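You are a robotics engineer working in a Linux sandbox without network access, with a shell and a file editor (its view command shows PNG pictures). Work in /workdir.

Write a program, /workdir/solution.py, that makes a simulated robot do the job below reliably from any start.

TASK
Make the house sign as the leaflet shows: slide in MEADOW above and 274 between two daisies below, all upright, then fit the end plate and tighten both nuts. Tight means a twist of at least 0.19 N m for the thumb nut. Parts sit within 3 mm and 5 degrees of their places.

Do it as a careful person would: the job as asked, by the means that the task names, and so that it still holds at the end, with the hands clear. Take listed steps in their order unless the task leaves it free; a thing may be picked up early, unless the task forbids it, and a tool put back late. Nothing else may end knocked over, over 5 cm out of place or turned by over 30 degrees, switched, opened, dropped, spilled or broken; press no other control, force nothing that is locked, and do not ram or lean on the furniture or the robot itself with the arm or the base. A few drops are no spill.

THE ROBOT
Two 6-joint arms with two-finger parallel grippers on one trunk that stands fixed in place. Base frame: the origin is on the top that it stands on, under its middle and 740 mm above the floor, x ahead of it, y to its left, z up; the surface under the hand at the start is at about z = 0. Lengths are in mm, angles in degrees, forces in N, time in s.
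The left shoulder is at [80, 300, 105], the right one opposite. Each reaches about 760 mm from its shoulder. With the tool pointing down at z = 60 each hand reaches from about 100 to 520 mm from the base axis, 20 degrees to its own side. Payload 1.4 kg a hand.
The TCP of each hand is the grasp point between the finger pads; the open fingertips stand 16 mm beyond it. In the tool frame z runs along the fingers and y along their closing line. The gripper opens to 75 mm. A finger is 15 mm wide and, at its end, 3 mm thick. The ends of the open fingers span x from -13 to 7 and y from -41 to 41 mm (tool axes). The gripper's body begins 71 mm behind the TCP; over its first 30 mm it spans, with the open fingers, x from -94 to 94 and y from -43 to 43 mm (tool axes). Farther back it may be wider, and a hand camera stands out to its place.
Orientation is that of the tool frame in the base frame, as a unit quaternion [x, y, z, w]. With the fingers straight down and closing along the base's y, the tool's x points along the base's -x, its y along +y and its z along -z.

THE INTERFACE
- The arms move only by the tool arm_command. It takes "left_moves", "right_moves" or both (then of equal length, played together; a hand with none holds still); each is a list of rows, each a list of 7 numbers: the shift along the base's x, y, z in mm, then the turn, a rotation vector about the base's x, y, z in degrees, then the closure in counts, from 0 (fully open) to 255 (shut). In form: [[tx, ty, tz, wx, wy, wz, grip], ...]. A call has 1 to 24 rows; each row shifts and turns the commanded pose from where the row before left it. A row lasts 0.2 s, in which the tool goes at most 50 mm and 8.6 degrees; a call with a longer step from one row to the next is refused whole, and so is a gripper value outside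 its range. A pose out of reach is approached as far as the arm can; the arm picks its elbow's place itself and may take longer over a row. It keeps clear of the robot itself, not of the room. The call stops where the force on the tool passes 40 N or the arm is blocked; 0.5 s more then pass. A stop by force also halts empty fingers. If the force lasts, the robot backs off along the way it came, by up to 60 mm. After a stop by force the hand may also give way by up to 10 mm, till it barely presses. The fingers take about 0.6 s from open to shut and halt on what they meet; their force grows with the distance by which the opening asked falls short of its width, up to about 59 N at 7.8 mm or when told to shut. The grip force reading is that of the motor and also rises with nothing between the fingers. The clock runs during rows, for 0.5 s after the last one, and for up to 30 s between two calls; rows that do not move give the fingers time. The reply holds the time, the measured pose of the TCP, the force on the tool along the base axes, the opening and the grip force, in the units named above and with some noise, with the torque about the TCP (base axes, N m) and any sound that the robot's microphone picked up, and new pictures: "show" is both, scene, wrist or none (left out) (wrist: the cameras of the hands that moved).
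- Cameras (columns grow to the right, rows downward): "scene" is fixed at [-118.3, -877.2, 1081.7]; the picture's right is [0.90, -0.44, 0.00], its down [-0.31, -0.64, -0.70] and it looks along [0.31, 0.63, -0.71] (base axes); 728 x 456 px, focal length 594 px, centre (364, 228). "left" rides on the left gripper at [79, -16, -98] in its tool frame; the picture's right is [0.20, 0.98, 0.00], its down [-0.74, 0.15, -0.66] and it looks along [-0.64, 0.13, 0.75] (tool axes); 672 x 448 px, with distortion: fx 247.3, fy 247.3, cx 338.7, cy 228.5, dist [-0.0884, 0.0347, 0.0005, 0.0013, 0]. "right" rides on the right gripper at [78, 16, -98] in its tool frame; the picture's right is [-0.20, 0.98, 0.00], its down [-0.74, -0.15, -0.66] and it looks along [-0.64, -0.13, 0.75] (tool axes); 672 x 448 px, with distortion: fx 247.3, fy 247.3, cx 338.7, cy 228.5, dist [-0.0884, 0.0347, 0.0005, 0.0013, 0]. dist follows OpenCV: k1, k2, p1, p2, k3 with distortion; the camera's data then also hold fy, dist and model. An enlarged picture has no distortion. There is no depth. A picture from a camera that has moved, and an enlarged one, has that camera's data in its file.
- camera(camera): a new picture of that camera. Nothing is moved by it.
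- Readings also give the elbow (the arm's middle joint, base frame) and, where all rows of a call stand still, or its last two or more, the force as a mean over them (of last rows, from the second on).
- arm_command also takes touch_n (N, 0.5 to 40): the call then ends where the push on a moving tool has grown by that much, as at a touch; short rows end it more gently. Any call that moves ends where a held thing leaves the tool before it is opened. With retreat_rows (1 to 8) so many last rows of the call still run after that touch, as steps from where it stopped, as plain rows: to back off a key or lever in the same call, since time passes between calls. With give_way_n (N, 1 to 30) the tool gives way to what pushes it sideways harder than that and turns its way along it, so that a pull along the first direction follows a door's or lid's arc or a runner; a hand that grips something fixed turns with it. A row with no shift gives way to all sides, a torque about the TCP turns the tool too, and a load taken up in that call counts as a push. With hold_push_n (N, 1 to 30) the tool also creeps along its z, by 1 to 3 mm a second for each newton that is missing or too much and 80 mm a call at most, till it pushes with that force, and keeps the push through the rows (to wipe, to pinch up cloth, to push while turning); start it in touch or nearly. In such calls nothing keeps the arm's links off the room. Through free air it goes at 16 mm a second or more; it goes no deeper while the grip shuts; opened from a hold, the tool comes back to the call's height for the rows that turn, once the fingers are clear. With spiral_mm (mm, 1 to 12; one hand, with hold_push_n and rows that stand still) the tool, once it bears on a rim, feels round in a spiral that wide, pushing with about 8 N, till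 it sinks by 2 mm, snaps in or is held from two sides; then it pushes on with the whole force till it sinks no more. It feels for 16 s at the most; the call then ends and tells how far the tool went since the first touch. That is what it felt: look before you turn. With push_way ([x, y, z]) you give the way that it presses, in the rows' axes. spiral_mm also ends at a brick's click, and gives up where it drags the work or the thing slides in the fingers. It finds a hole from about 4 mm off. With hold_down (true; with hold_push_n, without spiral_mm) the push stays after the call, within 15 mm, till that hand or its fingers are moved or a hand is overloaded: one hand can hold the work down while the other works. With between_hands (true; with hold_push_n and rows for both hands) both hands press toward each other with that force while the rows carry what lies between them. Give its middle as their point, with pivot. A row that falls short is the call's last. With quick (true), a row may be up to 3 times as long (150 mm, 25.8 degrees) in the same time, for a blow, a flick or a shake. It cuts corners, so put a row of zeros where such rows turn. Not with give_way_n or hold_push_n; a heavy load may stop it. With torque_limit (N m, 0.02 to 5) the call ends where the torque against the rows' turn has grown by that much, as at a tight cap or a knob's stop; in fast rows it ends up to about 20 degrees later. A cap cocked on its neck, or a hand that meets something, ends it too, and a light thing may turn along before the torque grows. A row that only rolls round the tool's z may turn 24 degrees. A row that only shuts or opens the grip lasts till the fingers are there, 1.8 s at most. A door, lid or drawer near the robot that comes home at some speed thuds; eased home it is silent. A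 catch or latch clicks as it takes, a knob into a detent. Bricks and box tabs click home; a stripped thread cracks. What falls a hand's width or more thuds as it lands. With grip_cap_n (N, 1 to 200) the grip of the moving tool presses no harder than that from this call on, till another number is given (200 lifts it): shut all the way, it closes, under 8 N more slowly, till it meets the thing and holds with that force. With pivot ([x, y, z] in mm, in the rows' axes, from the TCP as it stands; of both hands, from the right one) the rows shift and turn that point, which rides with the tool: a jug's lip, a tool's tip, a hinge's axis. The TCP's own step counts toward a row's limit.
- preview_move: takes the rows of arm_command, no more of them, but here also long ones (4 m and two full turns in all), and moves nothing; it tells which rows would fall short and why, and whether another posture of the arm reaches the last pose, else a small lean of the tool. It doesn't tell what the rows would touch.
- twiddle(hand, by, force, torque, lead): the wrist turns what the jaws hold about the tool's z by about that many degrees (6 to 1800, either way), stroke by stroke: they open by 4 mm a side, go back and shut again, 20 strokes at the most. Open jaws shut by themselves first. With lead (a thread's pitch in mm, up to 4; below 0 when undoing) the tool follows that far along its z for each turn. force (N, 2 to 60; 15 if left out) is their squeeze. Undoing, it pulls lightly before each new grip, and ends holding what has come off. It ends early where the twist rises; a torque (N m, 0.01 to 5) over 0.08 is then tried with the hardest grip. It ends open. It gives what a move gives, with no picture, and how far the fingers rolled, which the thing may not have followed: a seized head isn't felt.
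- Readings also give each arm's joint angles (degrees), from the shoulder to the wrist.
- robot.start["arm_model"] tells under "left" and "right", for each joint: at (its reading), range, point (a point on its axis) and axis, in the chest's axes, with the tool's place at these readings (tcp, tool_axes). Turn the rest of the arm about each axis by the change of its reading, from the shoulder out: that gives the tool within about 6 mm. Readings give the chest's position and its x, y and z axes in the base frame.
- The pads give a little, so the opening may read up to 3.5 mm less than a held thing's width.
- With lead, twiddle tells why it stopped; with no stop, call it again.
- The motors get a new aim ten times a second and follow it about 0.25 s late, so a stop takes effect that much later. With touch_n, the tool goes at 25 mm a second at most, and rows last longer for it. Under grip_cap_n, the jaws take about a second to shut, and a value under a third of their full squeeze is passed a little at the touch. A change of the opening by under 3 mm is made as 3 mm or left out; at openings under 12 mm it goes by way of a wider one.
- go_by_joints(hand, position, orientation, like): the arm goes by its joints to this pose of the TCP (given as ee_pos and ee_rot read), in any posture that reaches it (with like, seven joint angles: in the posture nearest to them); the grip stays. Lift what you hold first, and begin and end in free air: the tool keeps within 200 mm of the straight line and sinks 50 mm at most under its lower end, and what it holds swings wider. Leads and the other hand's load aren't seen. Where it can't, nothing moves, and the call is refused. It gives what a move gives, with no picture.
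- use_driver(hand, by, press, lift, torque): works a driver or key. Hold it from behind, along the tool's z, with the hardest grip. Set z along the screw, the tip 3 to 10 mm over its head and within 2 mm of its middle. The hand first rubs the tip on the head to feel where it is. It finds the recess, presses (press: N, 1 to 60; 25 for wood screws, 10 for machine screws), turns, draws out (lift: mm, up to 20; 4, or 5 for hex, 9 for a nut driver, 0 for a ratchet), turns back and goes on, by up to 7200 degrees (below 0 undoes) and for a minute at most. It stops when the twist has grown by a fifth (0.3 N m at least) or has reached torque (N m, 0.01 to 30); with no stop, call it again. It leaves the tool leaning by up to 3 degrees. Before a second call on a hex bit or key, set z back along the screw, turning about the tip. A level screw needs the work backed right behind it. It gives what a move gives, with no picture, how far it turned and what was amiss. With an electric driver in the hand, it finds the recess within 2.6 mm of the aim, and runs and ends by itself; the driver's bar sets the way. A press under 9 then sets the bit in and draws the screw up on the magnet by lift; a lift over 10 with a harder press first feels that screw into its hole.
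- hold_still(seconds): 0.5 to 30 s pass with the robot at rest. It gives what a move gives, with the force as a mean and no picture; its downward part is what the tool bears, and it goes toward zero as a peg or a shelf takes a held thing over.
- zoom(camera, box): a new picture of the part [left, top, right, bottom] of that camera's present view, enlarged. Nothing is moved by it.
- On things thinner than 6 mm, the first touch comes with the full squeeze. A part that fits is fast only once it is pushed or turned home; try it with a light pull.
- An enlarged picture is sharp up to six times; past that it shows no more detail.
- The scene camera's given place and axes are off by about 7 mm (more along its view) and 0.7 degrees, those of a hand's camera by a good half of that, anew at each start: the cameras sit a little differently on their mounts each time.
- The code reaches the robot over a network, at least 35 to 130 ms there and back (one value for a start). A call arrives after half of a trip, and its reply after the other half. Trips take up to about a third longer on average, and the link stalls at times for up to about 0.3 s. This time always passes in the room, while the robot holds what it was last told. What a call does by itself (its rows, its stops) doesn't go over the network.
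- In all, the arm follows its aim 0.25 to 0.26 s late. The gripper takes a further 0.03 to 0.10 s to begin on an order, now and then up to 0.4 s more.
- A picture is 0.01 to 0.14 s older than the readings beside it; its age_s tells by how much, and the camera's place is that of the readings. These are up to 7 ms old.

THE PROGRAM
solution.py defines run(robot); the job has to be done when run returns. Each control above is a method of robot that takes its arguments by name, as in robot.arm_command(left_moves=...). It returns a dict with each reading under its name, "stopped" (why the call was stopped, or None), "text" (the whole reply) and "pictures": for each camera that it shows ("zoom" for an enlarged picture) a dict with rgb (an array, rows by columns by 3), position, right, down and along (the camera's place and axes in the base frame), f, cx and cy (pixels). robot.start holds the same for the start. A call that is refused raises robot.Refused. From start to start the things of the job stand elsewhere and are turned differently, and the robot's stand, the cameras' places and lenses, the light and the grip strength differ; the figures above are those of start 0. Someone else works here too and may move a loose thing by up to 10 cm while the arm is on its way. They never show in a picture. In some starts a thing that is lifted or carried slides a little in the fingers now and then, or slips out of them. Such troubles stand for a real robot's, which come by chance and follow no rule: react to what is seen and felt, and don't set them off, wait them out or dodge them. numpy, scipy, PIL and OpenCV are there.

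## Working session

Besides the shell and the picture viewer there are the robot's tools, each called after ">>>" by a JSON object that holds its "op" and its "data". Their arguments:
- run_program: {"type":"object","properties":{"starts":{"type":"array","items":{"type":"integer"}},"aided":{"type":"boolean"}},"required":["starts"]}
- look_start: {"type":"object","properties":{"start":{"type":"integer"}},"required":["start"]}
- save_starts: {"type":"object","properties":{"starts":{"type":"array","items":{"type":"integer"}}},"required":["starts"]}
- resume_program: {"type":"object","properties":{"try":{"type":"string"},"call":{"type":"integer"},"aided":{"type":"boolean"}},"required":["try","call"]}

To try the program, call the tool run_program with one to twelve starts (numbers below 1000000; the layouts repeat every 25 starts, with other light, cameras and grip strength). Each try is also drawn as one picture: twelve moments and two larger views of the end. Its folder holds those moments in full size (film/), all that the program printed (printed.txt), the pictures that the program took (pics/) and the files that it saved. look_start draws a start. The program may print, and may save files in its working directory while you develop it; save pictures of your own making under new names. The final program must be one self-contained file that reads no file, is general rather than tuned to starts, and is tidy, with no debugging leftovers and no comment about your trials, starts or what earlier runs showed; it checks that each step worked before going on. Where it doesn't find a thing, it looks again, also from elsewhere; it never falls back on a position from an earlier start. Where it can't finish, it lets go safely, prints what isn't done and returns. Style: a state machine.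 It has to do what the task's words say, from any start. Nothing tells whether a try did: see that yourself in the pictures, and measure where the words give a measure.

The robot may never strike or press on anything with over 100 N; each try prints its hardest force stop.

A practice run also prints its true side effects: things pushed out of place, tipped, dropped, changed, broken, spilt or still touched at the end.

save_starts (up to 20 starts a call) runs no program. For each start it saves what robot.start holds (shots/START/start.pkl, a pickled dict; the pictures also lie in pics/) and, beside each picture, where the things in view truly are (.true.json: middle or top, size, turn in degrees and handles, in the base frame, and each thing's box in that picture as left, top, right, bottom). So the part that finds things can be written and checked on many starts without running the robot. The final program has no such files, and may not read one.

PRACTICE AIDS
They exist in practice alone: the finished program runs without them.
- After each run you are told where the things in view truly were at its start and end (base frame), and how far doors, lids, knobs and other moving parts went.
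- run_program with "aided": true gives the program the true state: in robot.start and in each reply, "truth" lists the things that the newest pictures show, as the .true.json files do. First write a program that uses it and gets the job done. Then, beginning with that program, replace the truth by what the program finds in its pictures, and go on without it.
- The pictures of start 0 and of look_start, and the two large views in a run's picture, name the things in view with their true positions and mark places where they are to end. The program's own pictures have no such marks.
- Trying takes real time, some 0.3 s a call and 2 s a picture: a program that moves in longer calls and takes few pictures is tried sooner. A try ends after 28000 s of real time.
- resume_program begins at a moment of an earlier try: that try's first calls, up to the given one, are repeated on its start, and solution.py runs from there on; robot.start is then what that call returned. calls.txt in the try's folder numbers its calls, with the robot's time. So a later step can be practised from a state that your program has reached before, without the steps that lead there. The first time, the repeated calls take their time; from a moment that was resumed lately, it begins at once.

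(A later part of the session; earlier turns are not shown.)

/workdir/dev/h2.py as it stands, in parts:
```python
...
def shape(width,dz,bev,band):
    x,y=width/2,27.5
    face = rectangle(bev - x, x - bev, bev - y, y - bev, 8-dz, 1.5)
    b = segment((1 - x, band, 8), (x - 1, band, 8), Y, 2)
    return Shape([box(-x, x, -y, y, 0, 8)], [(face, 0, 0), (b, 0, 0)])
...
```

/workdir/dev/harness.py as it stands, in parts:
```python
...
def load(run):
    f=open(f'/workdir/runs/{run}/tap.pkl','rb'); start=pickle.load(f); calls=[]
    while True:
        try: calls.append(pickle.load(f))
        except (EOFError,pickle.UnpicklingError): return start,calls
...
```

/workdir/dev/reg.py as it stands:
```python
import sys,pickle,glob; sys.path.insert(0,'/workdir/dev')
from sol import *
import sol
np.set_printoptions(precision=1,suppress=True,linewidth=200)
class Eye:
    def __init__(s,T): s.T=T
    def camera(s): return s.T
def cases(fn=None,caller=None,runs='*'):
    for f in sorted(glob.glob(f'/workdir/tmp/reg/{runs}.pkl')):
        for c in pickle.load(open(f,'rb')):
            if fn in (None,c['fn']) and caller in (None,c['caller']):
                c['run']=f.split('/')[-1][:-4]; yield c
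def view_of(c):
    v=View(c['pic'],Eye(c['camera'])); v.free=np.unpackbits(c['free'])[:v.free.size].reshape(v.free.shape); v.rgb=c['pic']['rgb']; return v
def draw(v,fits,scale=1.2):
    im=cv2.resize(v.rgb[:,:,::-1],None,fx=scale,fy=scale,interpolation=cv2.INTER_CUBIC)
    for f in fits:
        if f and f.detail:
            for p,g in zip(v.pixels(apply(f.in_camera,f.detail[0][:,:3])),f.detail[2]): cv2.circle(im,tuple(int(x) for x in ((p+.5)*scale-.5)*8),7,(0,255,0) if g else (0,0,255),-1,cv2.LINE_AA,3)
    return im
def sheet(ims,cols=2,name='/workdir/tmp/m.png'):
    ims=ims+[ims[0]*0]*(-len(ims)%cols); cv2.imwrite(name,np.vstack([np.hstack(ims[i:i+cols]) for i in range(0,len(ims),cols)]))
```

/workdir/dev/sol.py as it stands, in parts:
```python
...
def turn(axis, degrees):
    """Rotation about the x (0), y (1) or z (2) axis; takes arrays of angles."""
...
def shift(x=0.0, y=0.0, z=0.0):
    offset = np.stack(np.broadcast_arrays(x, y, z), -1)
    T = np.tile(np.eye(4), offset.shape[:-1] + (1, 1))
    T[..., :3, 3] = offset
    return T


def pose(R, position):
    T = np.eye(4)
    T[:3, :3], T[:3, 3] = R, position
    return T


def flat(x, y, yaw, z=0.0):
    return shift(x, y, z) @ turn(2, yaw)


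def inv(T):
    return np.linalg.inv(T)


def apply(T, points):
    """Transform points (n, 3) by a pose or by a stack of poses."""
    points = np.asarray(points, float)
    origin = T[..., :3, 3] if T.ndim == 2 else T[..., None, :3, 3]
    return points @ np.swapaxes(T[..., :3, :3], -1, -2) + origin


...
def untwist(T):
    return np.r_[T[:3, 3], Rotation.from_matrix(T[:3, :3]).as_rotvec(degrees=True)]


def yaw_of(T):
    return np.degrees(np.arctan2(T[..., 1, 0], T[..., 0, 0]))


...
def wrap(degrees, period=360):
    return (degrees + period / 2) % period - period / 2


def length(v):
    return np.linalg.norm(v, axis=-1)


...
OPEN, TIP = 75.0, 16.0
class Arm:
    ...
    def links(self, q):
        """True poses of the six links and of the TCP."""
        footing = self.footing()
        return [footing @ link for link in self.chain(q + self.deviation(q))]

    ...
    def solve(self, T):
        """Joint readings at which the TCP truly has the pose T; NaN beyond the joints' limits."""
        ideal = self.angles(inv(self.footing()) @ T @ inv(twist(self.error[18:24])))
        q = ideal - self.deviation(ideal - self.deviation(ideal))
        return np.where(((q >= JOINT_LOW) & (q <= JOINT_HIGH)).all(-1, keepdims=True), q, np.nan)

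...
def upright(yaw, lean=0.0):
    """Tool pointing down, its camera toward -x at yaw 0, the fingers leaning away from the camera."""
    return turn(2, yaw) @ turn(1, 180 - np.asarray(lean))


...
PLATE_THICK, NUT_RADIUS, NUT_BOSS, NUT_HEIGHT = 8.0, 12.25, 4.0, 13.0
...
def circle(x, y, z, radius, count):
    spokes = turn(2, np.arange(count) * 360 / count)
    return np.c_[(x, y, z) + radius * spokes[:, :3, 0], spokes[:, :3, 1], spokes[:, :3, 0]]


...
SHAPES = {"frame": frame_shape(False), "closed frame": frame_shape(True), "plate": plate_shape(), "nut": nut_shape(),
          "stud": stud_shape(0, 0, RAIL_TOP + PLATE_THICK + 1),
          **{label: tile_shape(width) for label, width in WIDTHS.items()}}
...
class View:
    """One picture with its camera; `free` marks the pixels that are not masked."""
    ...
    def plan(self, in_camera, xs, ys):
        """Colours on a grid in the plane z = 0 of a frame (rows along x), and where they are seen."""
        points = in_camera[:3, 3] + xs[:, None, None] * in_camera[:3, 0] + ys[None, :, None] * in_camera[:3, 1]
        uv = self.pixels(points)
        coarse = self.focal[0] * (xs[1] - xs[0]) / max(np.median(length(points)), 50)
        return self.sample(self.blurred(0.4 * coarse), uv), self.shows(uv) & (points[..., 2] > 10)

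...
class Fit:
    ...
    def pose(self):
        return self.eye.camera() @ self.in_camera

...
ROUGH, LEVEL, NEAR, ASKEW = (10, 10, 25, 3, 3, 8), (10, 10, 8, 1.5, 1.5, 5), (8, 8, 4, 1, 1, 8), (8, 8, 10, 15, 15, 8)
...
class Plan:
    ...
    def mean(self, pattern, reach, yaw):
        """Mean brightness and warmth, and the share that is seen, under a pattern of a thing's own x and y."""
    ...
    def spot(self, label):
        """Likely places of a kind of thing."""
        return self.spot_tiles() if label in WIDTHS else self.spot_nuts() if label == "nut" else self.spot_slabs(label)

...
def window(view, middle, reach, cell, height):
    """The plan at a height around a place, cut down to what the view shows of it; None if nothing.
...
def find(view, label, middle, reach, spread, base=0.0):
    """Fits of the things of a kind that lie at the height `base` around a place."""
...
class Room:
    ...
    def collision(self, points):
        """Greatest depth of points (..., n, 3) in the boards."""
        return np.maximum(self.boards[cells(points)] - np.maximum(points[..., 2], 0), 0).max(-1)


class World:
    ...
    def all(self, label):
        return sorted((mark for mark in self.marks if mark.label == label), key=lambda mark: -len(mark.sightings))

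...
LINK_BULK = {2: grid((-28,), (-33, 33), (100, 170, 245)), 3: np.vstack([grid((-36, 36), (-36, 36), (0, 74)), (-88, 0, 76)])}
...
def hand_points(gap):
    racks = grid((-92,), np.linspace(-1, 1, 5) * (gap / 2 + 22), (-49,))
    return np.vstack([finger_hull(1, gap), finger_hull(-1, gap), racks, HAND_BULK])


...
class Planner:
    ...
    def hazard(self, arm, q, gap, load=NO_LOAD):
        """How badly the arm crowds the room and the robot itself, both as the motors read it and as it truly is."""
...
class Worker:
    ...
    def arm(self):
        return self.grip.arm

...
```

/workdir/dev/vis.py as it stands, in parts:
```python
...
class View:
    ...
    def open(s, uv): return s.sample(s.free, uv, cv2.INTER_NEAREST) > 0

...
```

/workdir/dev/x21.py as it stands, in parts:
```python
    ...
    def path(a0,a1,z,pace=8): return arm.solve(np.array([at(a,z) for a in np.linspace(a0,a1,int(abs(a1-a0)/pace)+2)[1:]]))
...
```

>>> {"op": "resume_program", "data": {"try": "035_start62", "call": 410}}

```text
start 62: the program ran to its end; ended at 654 s after 69 calls; force stops 0; side effects: none; picture: runs/037_start62/film.png
truly, at the start (base frame, mm): slate sign frame middle [401.0, 136.0, 19.0], turned 84.0 degrees; letter m tile middle [213.0, 79.0, 4.0], turned 95.0 degrees; letter e tile middle [632.0, 69.0, 4.0], turned -33.0 degrees; letter a tile middle [633.0, -87.0, 4.0], turned 91.0 degrees; letter d tile middle [352.0, -97.0, 4.0], turned 130.0 degrees; letter o tile middle [742.0, 140.0, 4.0], turned -119.0 degrees; letter w tile middle [128.0, -47.0, 4.0], turned 152.0 degrees; daisy tile middle [757.0, 14.0, 4.0], turned -79.0 degrees; number two tile middle [79.0, 110.0, 4.0], turned 56.0 degrees; number seven tile middle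 [722.0, -302.0, 4.0], turned 116.0 degrees; number four tile middle [138.0, -210.0, 4.0], turned 65.0 degrees; daisy tile middle [218.0, -20.0, 4.0], turned 147.0 degrees; end plate middle [390.0, -192.0, 10.0], turned -89.0 degrees; thumb nut middle [543.0, -172.0, 7.0], turned -128.0 degrees; thumb nut middle [263.0, -190.0, 7.0], turned 142.0 degrees; leaflet middle [433.0, -350.0, 133.0], turned 179.0 degrees
truly, at the end (base frame, mm): slate sign frame middle [401.0, 136.0, 19.0], turned 84.0 degrees; letter m tile middle [359.0, 51.0, 18.0], turned 84.0 degrees; letter e tile middle [363.0, 86.0, 18.0], turned 84.0 degrees; letter a tile middle [366.0, 121.0, 18.0], turned 84.0 degrees; letter d tile middle [370.0, 155.0, 18.0], turned 84.0 degrees; letter o tile middle [373.0, 190.0, 18.0], turned 84.0 degrees; letter w tile middle [377.0, 225.0, 18.0], turned 84.0 degrees; daisy tile middle [757.0, 14.0, 4.0], turned -79.0 degrees; number two tile middle [442.0, 204.0, 18.0], turned 84.0 degrees; number seven tile middle [722.0, -302.0, 4.0], turned 116.0 degrees; number four tile middle [138.0, -210.0, 4.0], turned 65.0 degrees; daisy tile middle [437.0, 162.0, 18.0], turned 84.0 degrees; end plate middle [390.0, -192.0, 10.0], turned -89.0 degrees; thumb nut middle [543.0, -172.0, 7.0], turned -128.0 degrees; thumb nut middle [263.0, -190.0, 7.0], turned 142.0 degrees; number five tile middle [730.0, -69.0, 4.0], turned 176.0 degrees
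```

```bash
cd /workdir; cat runs/037_start62/log.txt
```

```text
grip left 55.00 -30 inf [ 725.6 -306.2    0. ]
touch left 0 inf 165.80 23.49 -110.17 [-12.6  12.2] 46.20
touch left 75.00 inf 165.80 23.49 -110.17 [-12.6  12.2] 46.20
touch right 0 inf 165.80 23.49 -110.17 [-12.6  12.2] 46.20
touch right 75.00 8.52 6.26 46.74 -106.20 [ 12.9 -16.7] 18.76
back 0 [   8.9   67.3   25.7   43.5    0.9 -101.3]
q [   9.1   67.5   26.    43.1    1.1 -101.2] [741.5, -237.7, 83.2] [-0.3, 1.1, -0.1]
q [   9.1   67.4   26.1   43.1    1.1 -101.2] [741.5, -237.7, 83.2] [-0.1, -0.1, -0.3]
q [   9.1   67.4   26.1   43.     1.1 -101.2] [741.6, -237.8, 83.3] [-0.4, 0.2, 0.4]
q [   9.1   67.5   26.    43.1    1.1 -101.2] [741.6, -237.8, 83.3] [-0.4, -0.7, -0.1]
q [   9.1   67.4   26.    43.1    1.1 -101.2] [741.6, -237.8, 83.4] [-0.5, 0.5, -0.3]
q [   9.1   67.4   26.    43.1    1.1 -101.2] [741.6, -237.8, 83.4] [-1.1, -0.2, -0.4]
q [   9.1   67.4   26.    43.1    1.1 -101.2] [741.6, -237.9, 83.4] [-0.9, -0.3, -0.5]
cam [ 686.4 -325.   155.6]
cam [ 686.4 -325.   155.6]
cam [ 686.4 -325.   155.6]
back 4 [   9.    63.2   33.    39.7    0.9 -101.3]
q [   9.1   62.5   32.9   39.9    1.1 -101.2] [737.2, -238.2, 100.0] [-6.2, -0.5, -0.2]
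q [   9.1   62.5   32.5   39.9    1.1 -101.2] [738.0, -238.2, 102.5] [-5.7, -1.2, -1.9]
q [   9.1   62.5   32.5   39.9    1.1 -101.2] [738.1, -238.2, 102.5] [-6.8, -0.6, -0.9]
q [   9.1   62.5   32.5   39.9    1.1 -101.2] [738.1, -238.2, 102.5] [-6.0, -1.0, -1.7]
q [   9.1   62.5   32.5   39.9    1.1 -101.2] [738.1, -238.2, 102.5] [-5.6, -1.7, -0.3]
q [   9.1   62.5   32.4   39.9    1.1 -101.2] [738.2, -238.2, 102.6] [-5.7, -0.7, -0.1]
q [   9.1   62.5   32.4   39.9    1.1 -101.2] [738.2, -238.2, 102.6] [-5.0, -0.1, -0.4]
cam [ 680.8 -326.   172.4]
cam [ 680.8 -326.   172.4]
cam [ 680.8 -326.   172.4]
back 8 [   9.2   61.    38.5   37.6    1.2 -101.2]
q [   9.2   60.6   38.9   37.6    1.1 -101.2] [729.6, -238.9, 83.2] [-5.1, -1.2, -0.8]
q [   9.2   60.6   38.9   37.6    1.1 -101.2] [729.6, -238.9, 83.3] [-5.5, -1.2, -0.6]
q [   9.2   60.6   38.9   37.6    1.1 -101.2] [729.7, -238.9, 83.4] [-3.9, -1.1, -0.6]
q [   9.2   60.6   38.9   37.6    1.1 -101.2] [729.7, -238.9, 83.4] [-4.8, -1.6, -0.6]
q [   9.2   60.7   38.8   37.6    1.1 -101.2] [729.8, -238.9, 83.5] [-4.7, -0.7, -0.6]
q [   9.2   60.7   38.8   37.6    1.1 -101.2] [729.8, -238.9, 83.6] [-3.1, -0.2, -0.2]
q [   9.2   60.7   38.8   37.6    1.1 -101.2] [729.9, -238.9, 83.7] [-3.9, -0.2, -0.4]
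cam [ 675.3 -326.1  156.5]
cam [ 675.3 -326.1  156.5]
cam [ 675.3 -326.1  156.5]
back 14 [   9.4   58.4   43.8   34.9    1.4 -101. ]
q [   9.2   59.2   43.3   35.     1.1 -101.2] [725.6, -238.7, 75.0] [1.7, 0.2, -0.1]
q [   9.2   59.2   43.3   35.1    1.1 -101.2] [725.5, -238.7, 75.0] [1.5, 0.1, 0.5]
q [   9.2   59.2   43.3   35.1    1.1 -101.2] [725.5, -238.7, 75.0] [1.6, -0.1, 0.3]
q [   9.2   59.2   43.3   35.1    1.1 -101.2] [725.5, -238.7, 75.0] [2.4, 0.7, 0.2]
q [   9.2   59.2   43.3   35.1    1.1 -101.2] [725.5, -238.7, 75.1] [1.3, -0.2, 0.5]
q [   9.2   59.2   43.3   35.1    1.1 -101.2] [725.5, -238.7, 75.1] [2.0, 0.0, -0.1]
q [   9.2   59.2   43.3   35.1    1.1 -101.2] [725.5, -238.7, 75.1] [1.9, -0.1, 0.8]
cam [ 671.9 -325.7  148.3]
cam [ 671.9 -325.7  148.3]
cam [ 671.9 -325.7  148.3]
back 22 [   9.5   54.9   50.1   31.8    1.4 -100.8]
q [   9.4   56.2   49.2   32.6    1.2 -101.1] [716.8, -238.6, 72.1] [2.5, 0.6, -0.3]
q [   9.4   56.2   49.2   32.6    1.2 -101.1] [716.7, -238.5, 72.1] [3.6, 0.0, -0.8]
q [   9.4   56.2   49.2   32.6    1.2 -101.1] [716.7, -238.5, 72.1] [3.5, 0.6, 0.7]
q [   9.4   56.2   49.2   32.6    1.2 -101.1] [716.7, -238.5, 72.1] [3.3, 0.1, 0.0]
q [   9.4   56.2   49.2   32.6    1.2 -101.1] [716.7, -238.4, 72.2] [3.0, 0.7, -0.3]
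q [   9.4   56.2   49.2   32.6    1.2 -101.1] [716.7, -238.4, 72.2] [2.5, -0.1, 0.0]
q [   9.4   56.2   49.3   32.6    1.2 -101.1] [716.6, -238.4, 72.2] [2.8, 0.5, 0.4]
cam [ 663.4 -325.6  145.9]
cam [ 663.4 -325.6  145.9]
cam [ 663.4 -325.6  145.9]
back 35 [   9.8   50.2   58.6   27.8    1.7 -100.6]
q [   9.6   51.2   58.3   28.1    1.4 -100.9] [703.0, -239.4, 74.1] [2.4, -0.3, -0.8]
q [   9.6   51.2   58.3   28.1    1.4 -100.9] [702.9, -239.3, 74.1] [3.2, 0.5, -0.5]
q [   9.6   51.2   58.3   28.1    1.4 -100.9] [702.9, -239.3, 74.2] [3.0, 0.8, 1.4]
q [   9.6   51.2   58.3   28.1    1.4 -100.8] [702.9, -239.2, 74.2] [3.5, 0.7, -0.1]
q [   9.6   51.2   58.3   28.1    1.4 -100.8] [702.8, -239.2, 74.2] [2.6, -0.3, 0.1]
q [   9.6   51.2   58.3   28.1    1.4 -100.8] [702.8, -239.1, 74.2] [2.3, 0.4, 0.3]
q [   9.6   51.2   58.4   28.1    1.4 -100.8] [702.8, -239.1, 74.2] [2.2, 0.4, 0.1]
cam [ 648.9 -326.3  147.3]
cam [ 648.9 -326.2  147.3]
cam [ 648.9 -326.2  147.3]
```

```bash
cd /workdir/dev; cat > k2.py <<'E'
from reg import *
import harness
s,calls=harness.load('037_start62')
T7=flat(722,-302,116); prev=None
for n,k,r in calls:
    if n!='zoom': q=r.get('right_joint angles'); continue
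    p=r['pictures']['zoom']; cam=pose(Rotation.from_matrix(np.c_[p['right'],p['down'],p['along']]).as_matrix(),p['position'])
    v=View(p,Eye(cam)); fs=[f for b in (-20,-10,0,10,20,30) for f in find(v,'7',(740,-300),120,ASKEW,b) if f.label=='7']
    f=max(fs,key=lambda f:f.count,default=None)
    print(q,p['position'],f and (f.count,untwist(f.pose),(T7@inv(f.in_camera))[:3,3]))
E
python k2.py
```

```text
[9.1, 67.4, 0.0, 26.0, 43.1, 91.1, -101.2] [ 686.4 -325.   155.6] (np.int64(142), array([ 728.4, -298.3,  -14.7,    5.5,    0.1,  114.5]), array([ 668.9, -322.7,  168.1]))
[9.1, 67.4, 0.0, 26.0, 43.1, 91.1, -101.2] [ 686.4 -325.   155.6] (np.int64(142), array([ 728.4, -298.3,  -14.7,    5.5,    0.1,  114.5]), array([ 668.9, -322.7,  168. ]))
[9.1, 67.4, 0.0, 26.0, 43.1, 91.1, -101.2] [ 686.4 -325.   155.6] (np.int64(141), array([ 728.4, -298.3,  -14.7,    5.5,    0.1,  114.5]), array([ 669. , -322.8,  168. ]))
[9.1, 62.5, 0.0, 32.4, 39.9, 91.1, -101.2] [ 680.8 -326.   172.4] (np.int64(142), array([ 722.8, -298. ,  -16.8,    5.7,    0. ,  114.6]), array([ 667.1, -322.8,  186.8]))
[9.1, 62.5, 0.0, 32.4, 39.9, 91.1, -101.2] [ 680.8 -326.   172.4] (np.int64(142), array([ 722.8, -298. ,  -16.9,    5.7,   -0. ,  114.6]), array([ 667.2, -322.7,  186.9]))
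[9.1, 62.5, 0.0, 32.4, 39.9, 91.1, -101.2] [ 680.8 -326.   172.4] (np.int64(142), array([ 722.8, -298. ,  -16.8,    5.7,    0. ,  114.6]), array([ 667.2, -322.9,  186.8]))
[9.2, 60.7, 0.0, 38.8, 37.6, 91.1, -101.2] [ 675.3 -326.1  156.5] (np.int64(141), array([ 720.9, -298.4,  -17.3,    5.7,   -0. ,  114.6]), array([ 664.7, -323.2,  171.3]))
[9.2, 60.7, 0.0, 38.8, 37.6, 91.1, -101.2] [ 675.3 -326.1  156.5] (np.int64(141), array([ 721. , -298.4,  -17.4,    5.7,   -0.1,  114.6]), array([ 664.8, -323. ,  171.4]))
[9.2, 60.7, 0.0, 38.8, 37.6, 91.1, -101.2] [ 675.3 -326.1  156.5] (np.int64(141), array([ 720.9, -298.4,  -17.3,    5.7,   -0. ,  114.6]), array([ 664.7, -323.1,  171.2]))
[9.3, 59.2, 0.0, 43.3, 35.0, 91.1, -101.2] [ 671.9 -325.7  148.3] (np.int64(142), array([ 719.8, -298.1,  -17.8,    5.7,   -0. ,  114.6]), array([ 663.1, -323.5,  163.4]))
[9.3, 59.2, 0.0, 43.3, 35.0, 91.1, -101.2] [ 671.9 -325.7  148.3] (np.int64(141), array([ 719.8, -298.1,  -17.8,    5.6,   -0. ,  114.6]), array([ 663.1, -323.5,  163.4]))
[9.3, 59.2, 0.0, 43.3, 35.0, 91.1, -101.2] [ 671.9 -325.7  148.3] (np.int64(141), array([ 719.8, -298.1,  -17.8,    5.7,   -0.1,  114.6]), array([ 663. , -323.4,  163.4]))
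[9.4, 56.2, 0.0, 49.3, 32.6, 91.2, -101.1] [ 663.4 -325.6  145.9] (np.int64(140), array([ 718.9, -297.9,  -18.3,    5.5,    0.1,  114.7]), array([ 655.7, -324.3,  161. ]))
[9.4, 56.2, 0.0, 49.3, 32.6, 91.2, -101.1] [ 663.4 -325.6  145.9] (np.int64(142), array([ 719. , -297.9,  -18.4,    5.5,    0.1,  114.7]), array([ 655.6, -324.2,  161.1]))
[9.4, 56.2, 0.0, 49.3, 32.6, 91.2, -101.1] [ 663.4 -325.6  145.9] (np.int64(142), array([ 718.9, -297.9,  -18.4,    5.5,    0.1,  114.7]), array([ 655.7, -324.3,  161.1]))
[9.6, 51.2, 0.0, 58.4, 28.1, 91.4, -100.8] [ 648.9 -326.3  147.3] (np.int64(141), array([ 718.2, -298.3,  -19.9,    5.6,    0.3,  114.7]), array([ 641.3, -325. ,  162.8]))
[9.6, 51.2, 0.0, 58.4, 28.1, 91.4, -100.8] [ 648.9 -326.2  147.3] (np.int64(141), array([ 718.2, -298.2,  -19.9,    5.6,    0.3,  114.7]), array([ 641.3, -325. ,  162.8]))
[9.6, 51.2, 0.0, 58.4, 28.1, 91.4, -100.8] [ 648.9 -326.2  147.3] (np.int64(141), array([ 718.2, -298.2,  -19.8,    5.7,    0.3,  114.7]), array([ 641.3, -325. ,  162.7]))
```

```bash
cd /workdir; cd dev; cat > st.py <<'E'
import sys,pickle; sys.path.insert(0,'/workdir/dev')
import sol
from sol import *
np.set_printoptions(precision=1,suppress=True,linewidth=200)
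class _U(pickle.Unpickler):
    def persistent_load(s,p): return None if p=='robot' else getattr(sol,p[1])
def state(name): return _U(open('/workdir/runs/'+name,'rb')).load()
E
cat > k3.py <<'E'
from st import *
job=state('035_start62/state_410.pkl'); w=job.world; p=job.planner; arm=w.arms[1]; room=w.room
print(arm.error[:18].reshape(3,6),arm.error[18:]); print([(m.label,m.pose[:2,3]) for m in w.marks])
def true_depth(P):
    L=apply(inv(flat(433+3,-350-3,179)),P)
    h=np.clip((L[...,1]+96.5)*1.98,-999,265)
    return np.minimum((h-P[...,2])*0.45,215-np.abs(L[...,0])).max(-1)
mark=w.all('7')[0]; shape=SHAPES['7']; rng=np.random.default_rng(1)
if __name__=='__main__':
 for gap in (OPEN,0):
  hand=hand_points(gap)
  for margin in (8,5):
   for low in (30,38,44,50):
    draws=rng.uniform(-1,1,(40000,5))
    for spread in 0.3*0.85**np.arange(25):
        headings, leans, rolls = (draws[:, :3] * (180, 35, 120) + (0, 45, 0)).T
        spots, slants = draws[:, 3:] * (shape.half - margin), upright(headings, leans) @ turn(2, rolls)
        holds = shift(*spots.T, 8) @ slants @ shift(-2, np.sign(slants[:, 2, 1]) * (gap / 2 + 1), -TIP)
        head = apply(mark.pose @ holds, hand[hand[:, 2] < -30])[..., 2].min(1)
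        q=arm.solve(mark.pose@holds); links=arm.links(np.nan_to_num(q))
        pts=np.concatenate([apply(links[-1],hand)]+[apply(links[k],b) for k,b in LINK_BULK.items()],-2)
        td=true_depth(pts)
        cost=np.where(np.isnan(q[:,0]),np.inf,td+5*np.clip(low-q[:,2],0,None)+5*np.clip(10-head,0,None))
        steps = np.linspace(0, spread, 25)[:, None, None] * rng.normal(size=(25, 30, 5)); i=cost.argmin()
        draws = np.clip(draws[cost.argsort()[:30]] + steps, -1, 1).reshape(-1, 5)
    print(gap,margin,low,'td %.0f head %.0f lean %.0f roll %.0f hd %.0f'%(td[i],head[i],leans[i],rolls[i],wrap(headings[i]+yaw_of(mark.pose))),spots[i],q[i],'col %.0f hz %.1f'%(room.collision(pts[i]),p.hazard(arm,q[i],gap)))
E
python k3.py
```

```text
[[ 0.3  0.3 -0.5 -2.8  1.1 -2.6]
 [-0.1 -0.2 -0.3 -0.9 -0.3  0. ]
 [ 0.   0.  -0.2  0.2  0.5  0.3]] [ -0.   -0.1  -0.1   0.1  -0.   -0.  -17.6   0.5   0.1  -0.1  -0.3   0. ]
[('frame', array([401.8, 136.7])), ('4', array([ 138.8, -212.7])), ('daisy', array([761. ,  13.8])), ('5', array([733.7, -70.3])), ('7', array([ 725.6, -306.2])), ('plate', array([ 392.3, -193.2])), ('nut', array([ 546.6, -173. ])), ('nut', array([ 264.8, -191.8]))]
75.0 8 30 td -12 head 10 lean 44 roll -119 hd 1 [ 13. -15.] [   6.4   71.8   30.1   37.5    2.6 -112.3] col 2 hz 0.2
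75.0 8 38 td -9 head 10 lean 44 roll -119 hd 2 [ 12.9 -10. ] [   6.1   67.8   38.    33.5    1.6 -113.4] col 12 hz 0.8
75.0 8 44 td -5 head 10 lean 47 roll -114 hd 4 [ 13.  -14.4] [   5.7   65.4   44.1   26.6    0.1 -109.8] col 43 hz 6.3
75.0 8 50 td 1 head 10 lean 47 roll -114 hd 5 [10.6 -4.8] [   5.1   62.3   50.    24.1   -0.6 -111. ] col 75 hz 18.3
75.0 5 30 td -14 head 10 lean 44 roll -119 hd 3 [ 16.  -17.5] [   6.6   71.7   30.2   37.4    1.9 -113.1] col 2 hz 0.2
75.0 5 38 td -10 head 10 lean 46 roll -115 hd 4 [ 16.  -19.3] [   6.2   68.3   38.    30.7    0.6 -110.7] col 6 hz 0.4
75.0 5 44 td -5 head 10 lean 44 roll -118 hd 3 [12.4 -5.3] [   5.6   64.8   44.    30.2    0.6 -113.8] col 37 hz 4.7
75.0 5 50 td -3 head 10 lean 50 roll -110 hd 7 [ 16. -17.] [   5.4   62.9   50.    20.7   -2.1 -108.4] col 49 hz 8.0
0 8 30 td 2 head 18 lean 39 roll -120 hd -4 [ 13.  -19.5] [   6.    72.4   30.1   42.8    5.1 -109.4] col 71 hz 16.0
0 8 38 td 4 head 15 lean 41 roll -120 hd -4 [  9.6 -19.5] [   5.8   69.1   38.1   36.     5.5 -109.4] col 95 hz 28.4
0 8 44 td 6 head 13 lean 42 roll -120 hd -2 [ 13.  -19.5] [   5.8   66.4   44.    31.8    4.5 -110.8] col 96 hz 29.4
0 8 50 td 10 head 12 lean 42 roll -120 hd -2 [ 12.3 -15.3] [   5.4   63.6   50.1   27.6    3.8 -111.7] col 136 hz 58.1
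0 5 30 td 0 head 17 lean 39 roll -120 hd -3 [ 15.5 -22.5] [   6.1   72.4   30.2   42.3    4.7 -109.9] col 71 hz 16.1
0 5 38 td 2 head 16 lean 40 roll -120 hd -2 [ 16.  -22.5] [   6.    69.    38.    36.6    4.2 -110.7] col 73 hz 17.0
0 5 44 td 4 head 13 lean 42 roll -120 hd -2 [ 14.3 -22.1] [   5.9   66.6   44.    31.2    4.4 -111. ] col 86 hz 23.8
0 5 50 td 6 head 10 lean 44 roll -120 hd -1 [ 16.  -22.5] [   5.8   64.2   50.    25.8    3.6 -112.1] col 89 hz 25.4
```

```bash
cd /workdir/dev; cat > k4.py <<'E'
from reg import *
BRASS = np.array([0, 0.5, 1], np.float32)
NUT_PARTS = [np.vstack([circle(0, 0, z, radius, 24)[:, :3] for z in heights]) for radius, heights in ((NUT_RADIUS, (NUT_BOSS, NUT_HEIGHT)), (8, (0, NUT_BOSS)))]
ON_RIM = shift(z=NUT_RADIUS) @ turn(1, -90) @ shift(z=-(NUT_BOSS + NUT_HEIGHT) / 2)
def stand(view, place):
    middle = place[:3, 3] + 10 * place[:3, 2]
    across = pose(Rotation.align_vectors([middle], [Z])[0].as_matrix(), middle)
    steps = np.arange(-32, 32.1, 0.5)
    colour, seen = view.plan(across, steps, steps)
    yaws, scores = np.arange(0, 360, 15), []
    for T in [place, *place @ turn(2, yaws) @ ON_RIM]:
        outline = np.zeros((81, 81), np.float32)
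        for part in NUT_PARTS:
            cv2.fillConvexPoly(outline, cv2.convexHull(np.int32(8 * (40 + 2 * apply(inv(across) @ T, part)[:, 1::-1]))), 1, shift=3)
        scores.append(cv2.matchTemplate(colour @ BRASS, cv2.GaussianBlur(outline, (0, 0), 1.5), cv2.TM_CCOEFF_NORMED))
    scores=np.array(scores)
    which, *cell = np.unravel_index(np.argmax(scores[1:]), scores[1:].shape)
    ray = apply(across, [(*(np.array(cell) / 2 - 12), 0)])[0]
    moved = ray * (middle @ place[:3, 2]) / (ray @ place[:3, 2]) - middle
    b=scores[1:].max((1,2))
    return shift(*moved) @ place @ turn(2, yaws[which]), scores[0].max(), b.max(), b[(which+12)%24], seen[24:-24,24:-24].mean(), np.degrees(np.arccos(-middle@place[:3,2]/length(middle))), colour@BRASS
if __name__=='__main__':
  for c in cases('find','look_around','035_start29'):
    label,middle,reach,spread,base=c['args']
    if base or c['call']<660: continue
    v=view_of(c); plan=window(v,middle,reach,2.0,9)
    for P in (plan.spot('nut') if plan else []):
        T,f,s,o,seen,ang,im=stand(v,inv(v.camera)@P); T=v.camera@T; real=length(T[:2,3]-(495,155))<25
        if real or s>.75: print(c['call'],'REAL' if real else '    ',T[:2,3],'%4.0f flat %.2f stand %.2f opp %.2f seen %.2f ang %.0f dist %.0f'%(yaw_of(T),f,s,o,seen,ang,length(T[:3,3]-v.camera[:3,3])))
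E
python k4.py | head -120
```

```text
667 REAL [505.7 159. ] -150 flat 0.78 stand 0.96 opp 0.92 seen 1.00 ang 27 dist 224
668 REAL [505.4 159. ] -150 flat 0.78 stand 0.96 opp 0.92 seen 1.00 ang 27 dist 224
669 REAL [505.4 159. ] -150 flat 0.78 stand 0.96 opp 0.92 seen 1.00 ang 27 dist 224
670 REAL [505.4 159. ] -150 flat 0.78 stand 0.96 opp 0.92 seen 1.00 ang 27 dist 224
671 REAL [505.4 159. ] -150 flat 0.78 stand 0.96 opp 0.92 seen 1.00 ang 27 dist 224
674 REAL [503.3 157.3] -150 flat 0.78 stand 0.94 opp 0.92 seen 1.00 ang 26 dist 220
675 REAL [503.2 157.3] -150 flat 0.78 stand 0.94 opp 0.91 seen 1.00 ang 25 dist 220
676 REAL [503.2 157.3] -150 flat 0.78 stand 0.94 opp 0.91 seen 1.00 ang 25 dist 220
677 REAL [503.2 157.3] -150 flat 0.78 stand 0.94 opp 0.91 seen 1.00 ang 25 dist 220
678 REAL [503.2 157.3] -150 flat 0.78 stand 0.94 opp 0.92 seen 1.00 ang 25 dist 220
680 REAL [502.8 156.9] -150 flat 0.74 stand 0.93 opp 0.90 seen 1.00 ang 21 dist 218
681 REAL [502.8 157.2] -150 flat 0.74 stand 0.94 opp 0.90 seen 1.00 ang 22 dist 218
682 REAL [502.8 157.2] -150 flat 0.74 stand 0.94 opp 0.90 seen 0.97 ang 22 dist 218
683 REAL [502.9 157.4] -150 flat 0.74 stand 0.94 opp 0.90 seen 1.00 ang 21 dist 218
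684 REAL [502.9 157.4] -150 flat 0.74 stand 0.94 opp 0.91 seen 1.00 ang 21 dist 218
686 REAL [505.1 159.7] -150 flat 0.77 stand 0.94 opp 0.91 seen 1.00 ang 39 dist 258
687 REAL [505.5 159.5] -150 flat 0.76 stand 0.94 opp 0.90 seen 1.00 ang 39 dist 258
689 REAL [505.2 159.9] -150 flat 0.76 stand 0.94 opp 0.90 seen 1.00 ang 38 dist 258
692      [275.9 172.3]   -0 flat 0.82 stand 0.75 opp 0.73 seen 1.00 ang 8 dist 208
692 REAL [505.5 156.6] -120 flat 0.86 stand 0.93 opp 0.92 seen 0.71 ang 51 dist 329
693      [275.9 172.3]   -0 flat 0.82 stand 0.75 opp 0.72 seen 1.00 ang 8 dist 208
694      [276.  172.5]   -0 flat 0.82 stand 0.76 opp 0.73 seen 1.00 ang 9 dist 208
698 REAL [502.5 156.4]  165 flat 0.94 stand 0.95 opp 0.94 seen 1.00 ang 52 dist 253
700 REAL [501.4 157.3]  165 flat 0.94 stand 0.94 opp 0.94 seen 1.00 ang 51 dist 252
702 REAL [500.8 157.1]  165 flat 0.94 stand 0.94 opp 0.93 seen 1.00 ang 51 dist 252
704      [273.6 159. ]  -60 flat 0.82 stand 0.77 opp 0.76 seen 0.94 ang 29 dist 231
705      [273.8 158.6]  -60 flat 0.82 stand 0.77 opp 0.76 seen 0.95 ang 29 dist 232
713 REAL [505.2 151.6]   15 flat 0.91 stand 0.91 opp 0.91 seen 1.00 ang 69 dist 269
718 REAL [503.6 156.7] -150 flat 0.91 stand 0.96 opp 0.95 seen 1.00 ang 49 dist 236
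719 REAL [503.7 156.6] -150 flat 0.89 stand 0.95 opp 0.94 seen 1.00 ang 49 dist 236
720 REAL [503.8 157.1] -150 flat 0.90 stand 0.95 opp 0.95 seen 1.00 ang 49 dist 236
721 REAL [503.9 156.8] -150 flat 0.89 stand 0.95 opp 0.94 seen 1.00 ang 49 dist 236
722 REAL [503.9 156.8] -150 flat 0.90 stand 0.95 opp 0.94 seen 1.00 ang 49 dist 236
724 REAL [504.5 158.9]  165 flat 0.70 stand 0.79 opp 0.79 seen 0.83 ang 50 dist 321
731      [631.2 420.2]  -30 flat 0.87 stand 0.97 opp 0.95 seen 1.00 ang 40 dist 260
734      [631.4 420.3]  -30 flat 0.85 stand 0.96 opp 0.94 seen 1.00 ang 38 dist 260
735      [631.4 420.3]  -30 flat 0.85 stand 0.95 opp 0.94 seen 1.00 ang 38 dist 260
737      [286.7 168.3]  -45 flat 0.91 stand 0.88 opp 0.88 seen 0.86 ang 37 dist 258
740      [286.5 168.2]  -45 flat 0.90 stand 0.87 opp 0.87 seen 0.82 ang 37 dist 258
741      [286.3 168.2]  -45 flat 0.90 stand 0.88 opp 0.87 seen 0.83 ang 37 dist 258
757      [288.8 160.9]  150 flat 0.89 stand 0.90 opp 0.90 seen 0.62 ang 46 dist 292
760      [288.4 161.1]  150 flat 0.89 stand 0.90 opp 0.90 seen 0.63 ang 46 dist 292
778      [ 367.4 -274.7]   90 flat 0.75 stand 0.81 opp 0.80 seen 1.00 ang 39 dist 260
779      [ 368.  -274.9]   90 flat 0.73 stand 0.79 opp 0.78 seen 1.00 ang 39 dist 260
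781      [ 367.7 -275.9]  180 flat 0.70 stand 0.76 opp 0.75 seen 1.00 ang 39 dist 261
874      [256.5 843.3]  -60 flat 0.72 stand 0.82 opp 0.80 seen 0.58 ang 51 dist 319
878      [256.2 842.6]  -60 flat 0.67 stand 0.77 opp 0.74 seen 0.62 ang 51 dist 318
898      [413.6 897.6]   45 flat 0.73 stand 0.78 opp 0.78 seen 0.70 ang 64 dist 366
```

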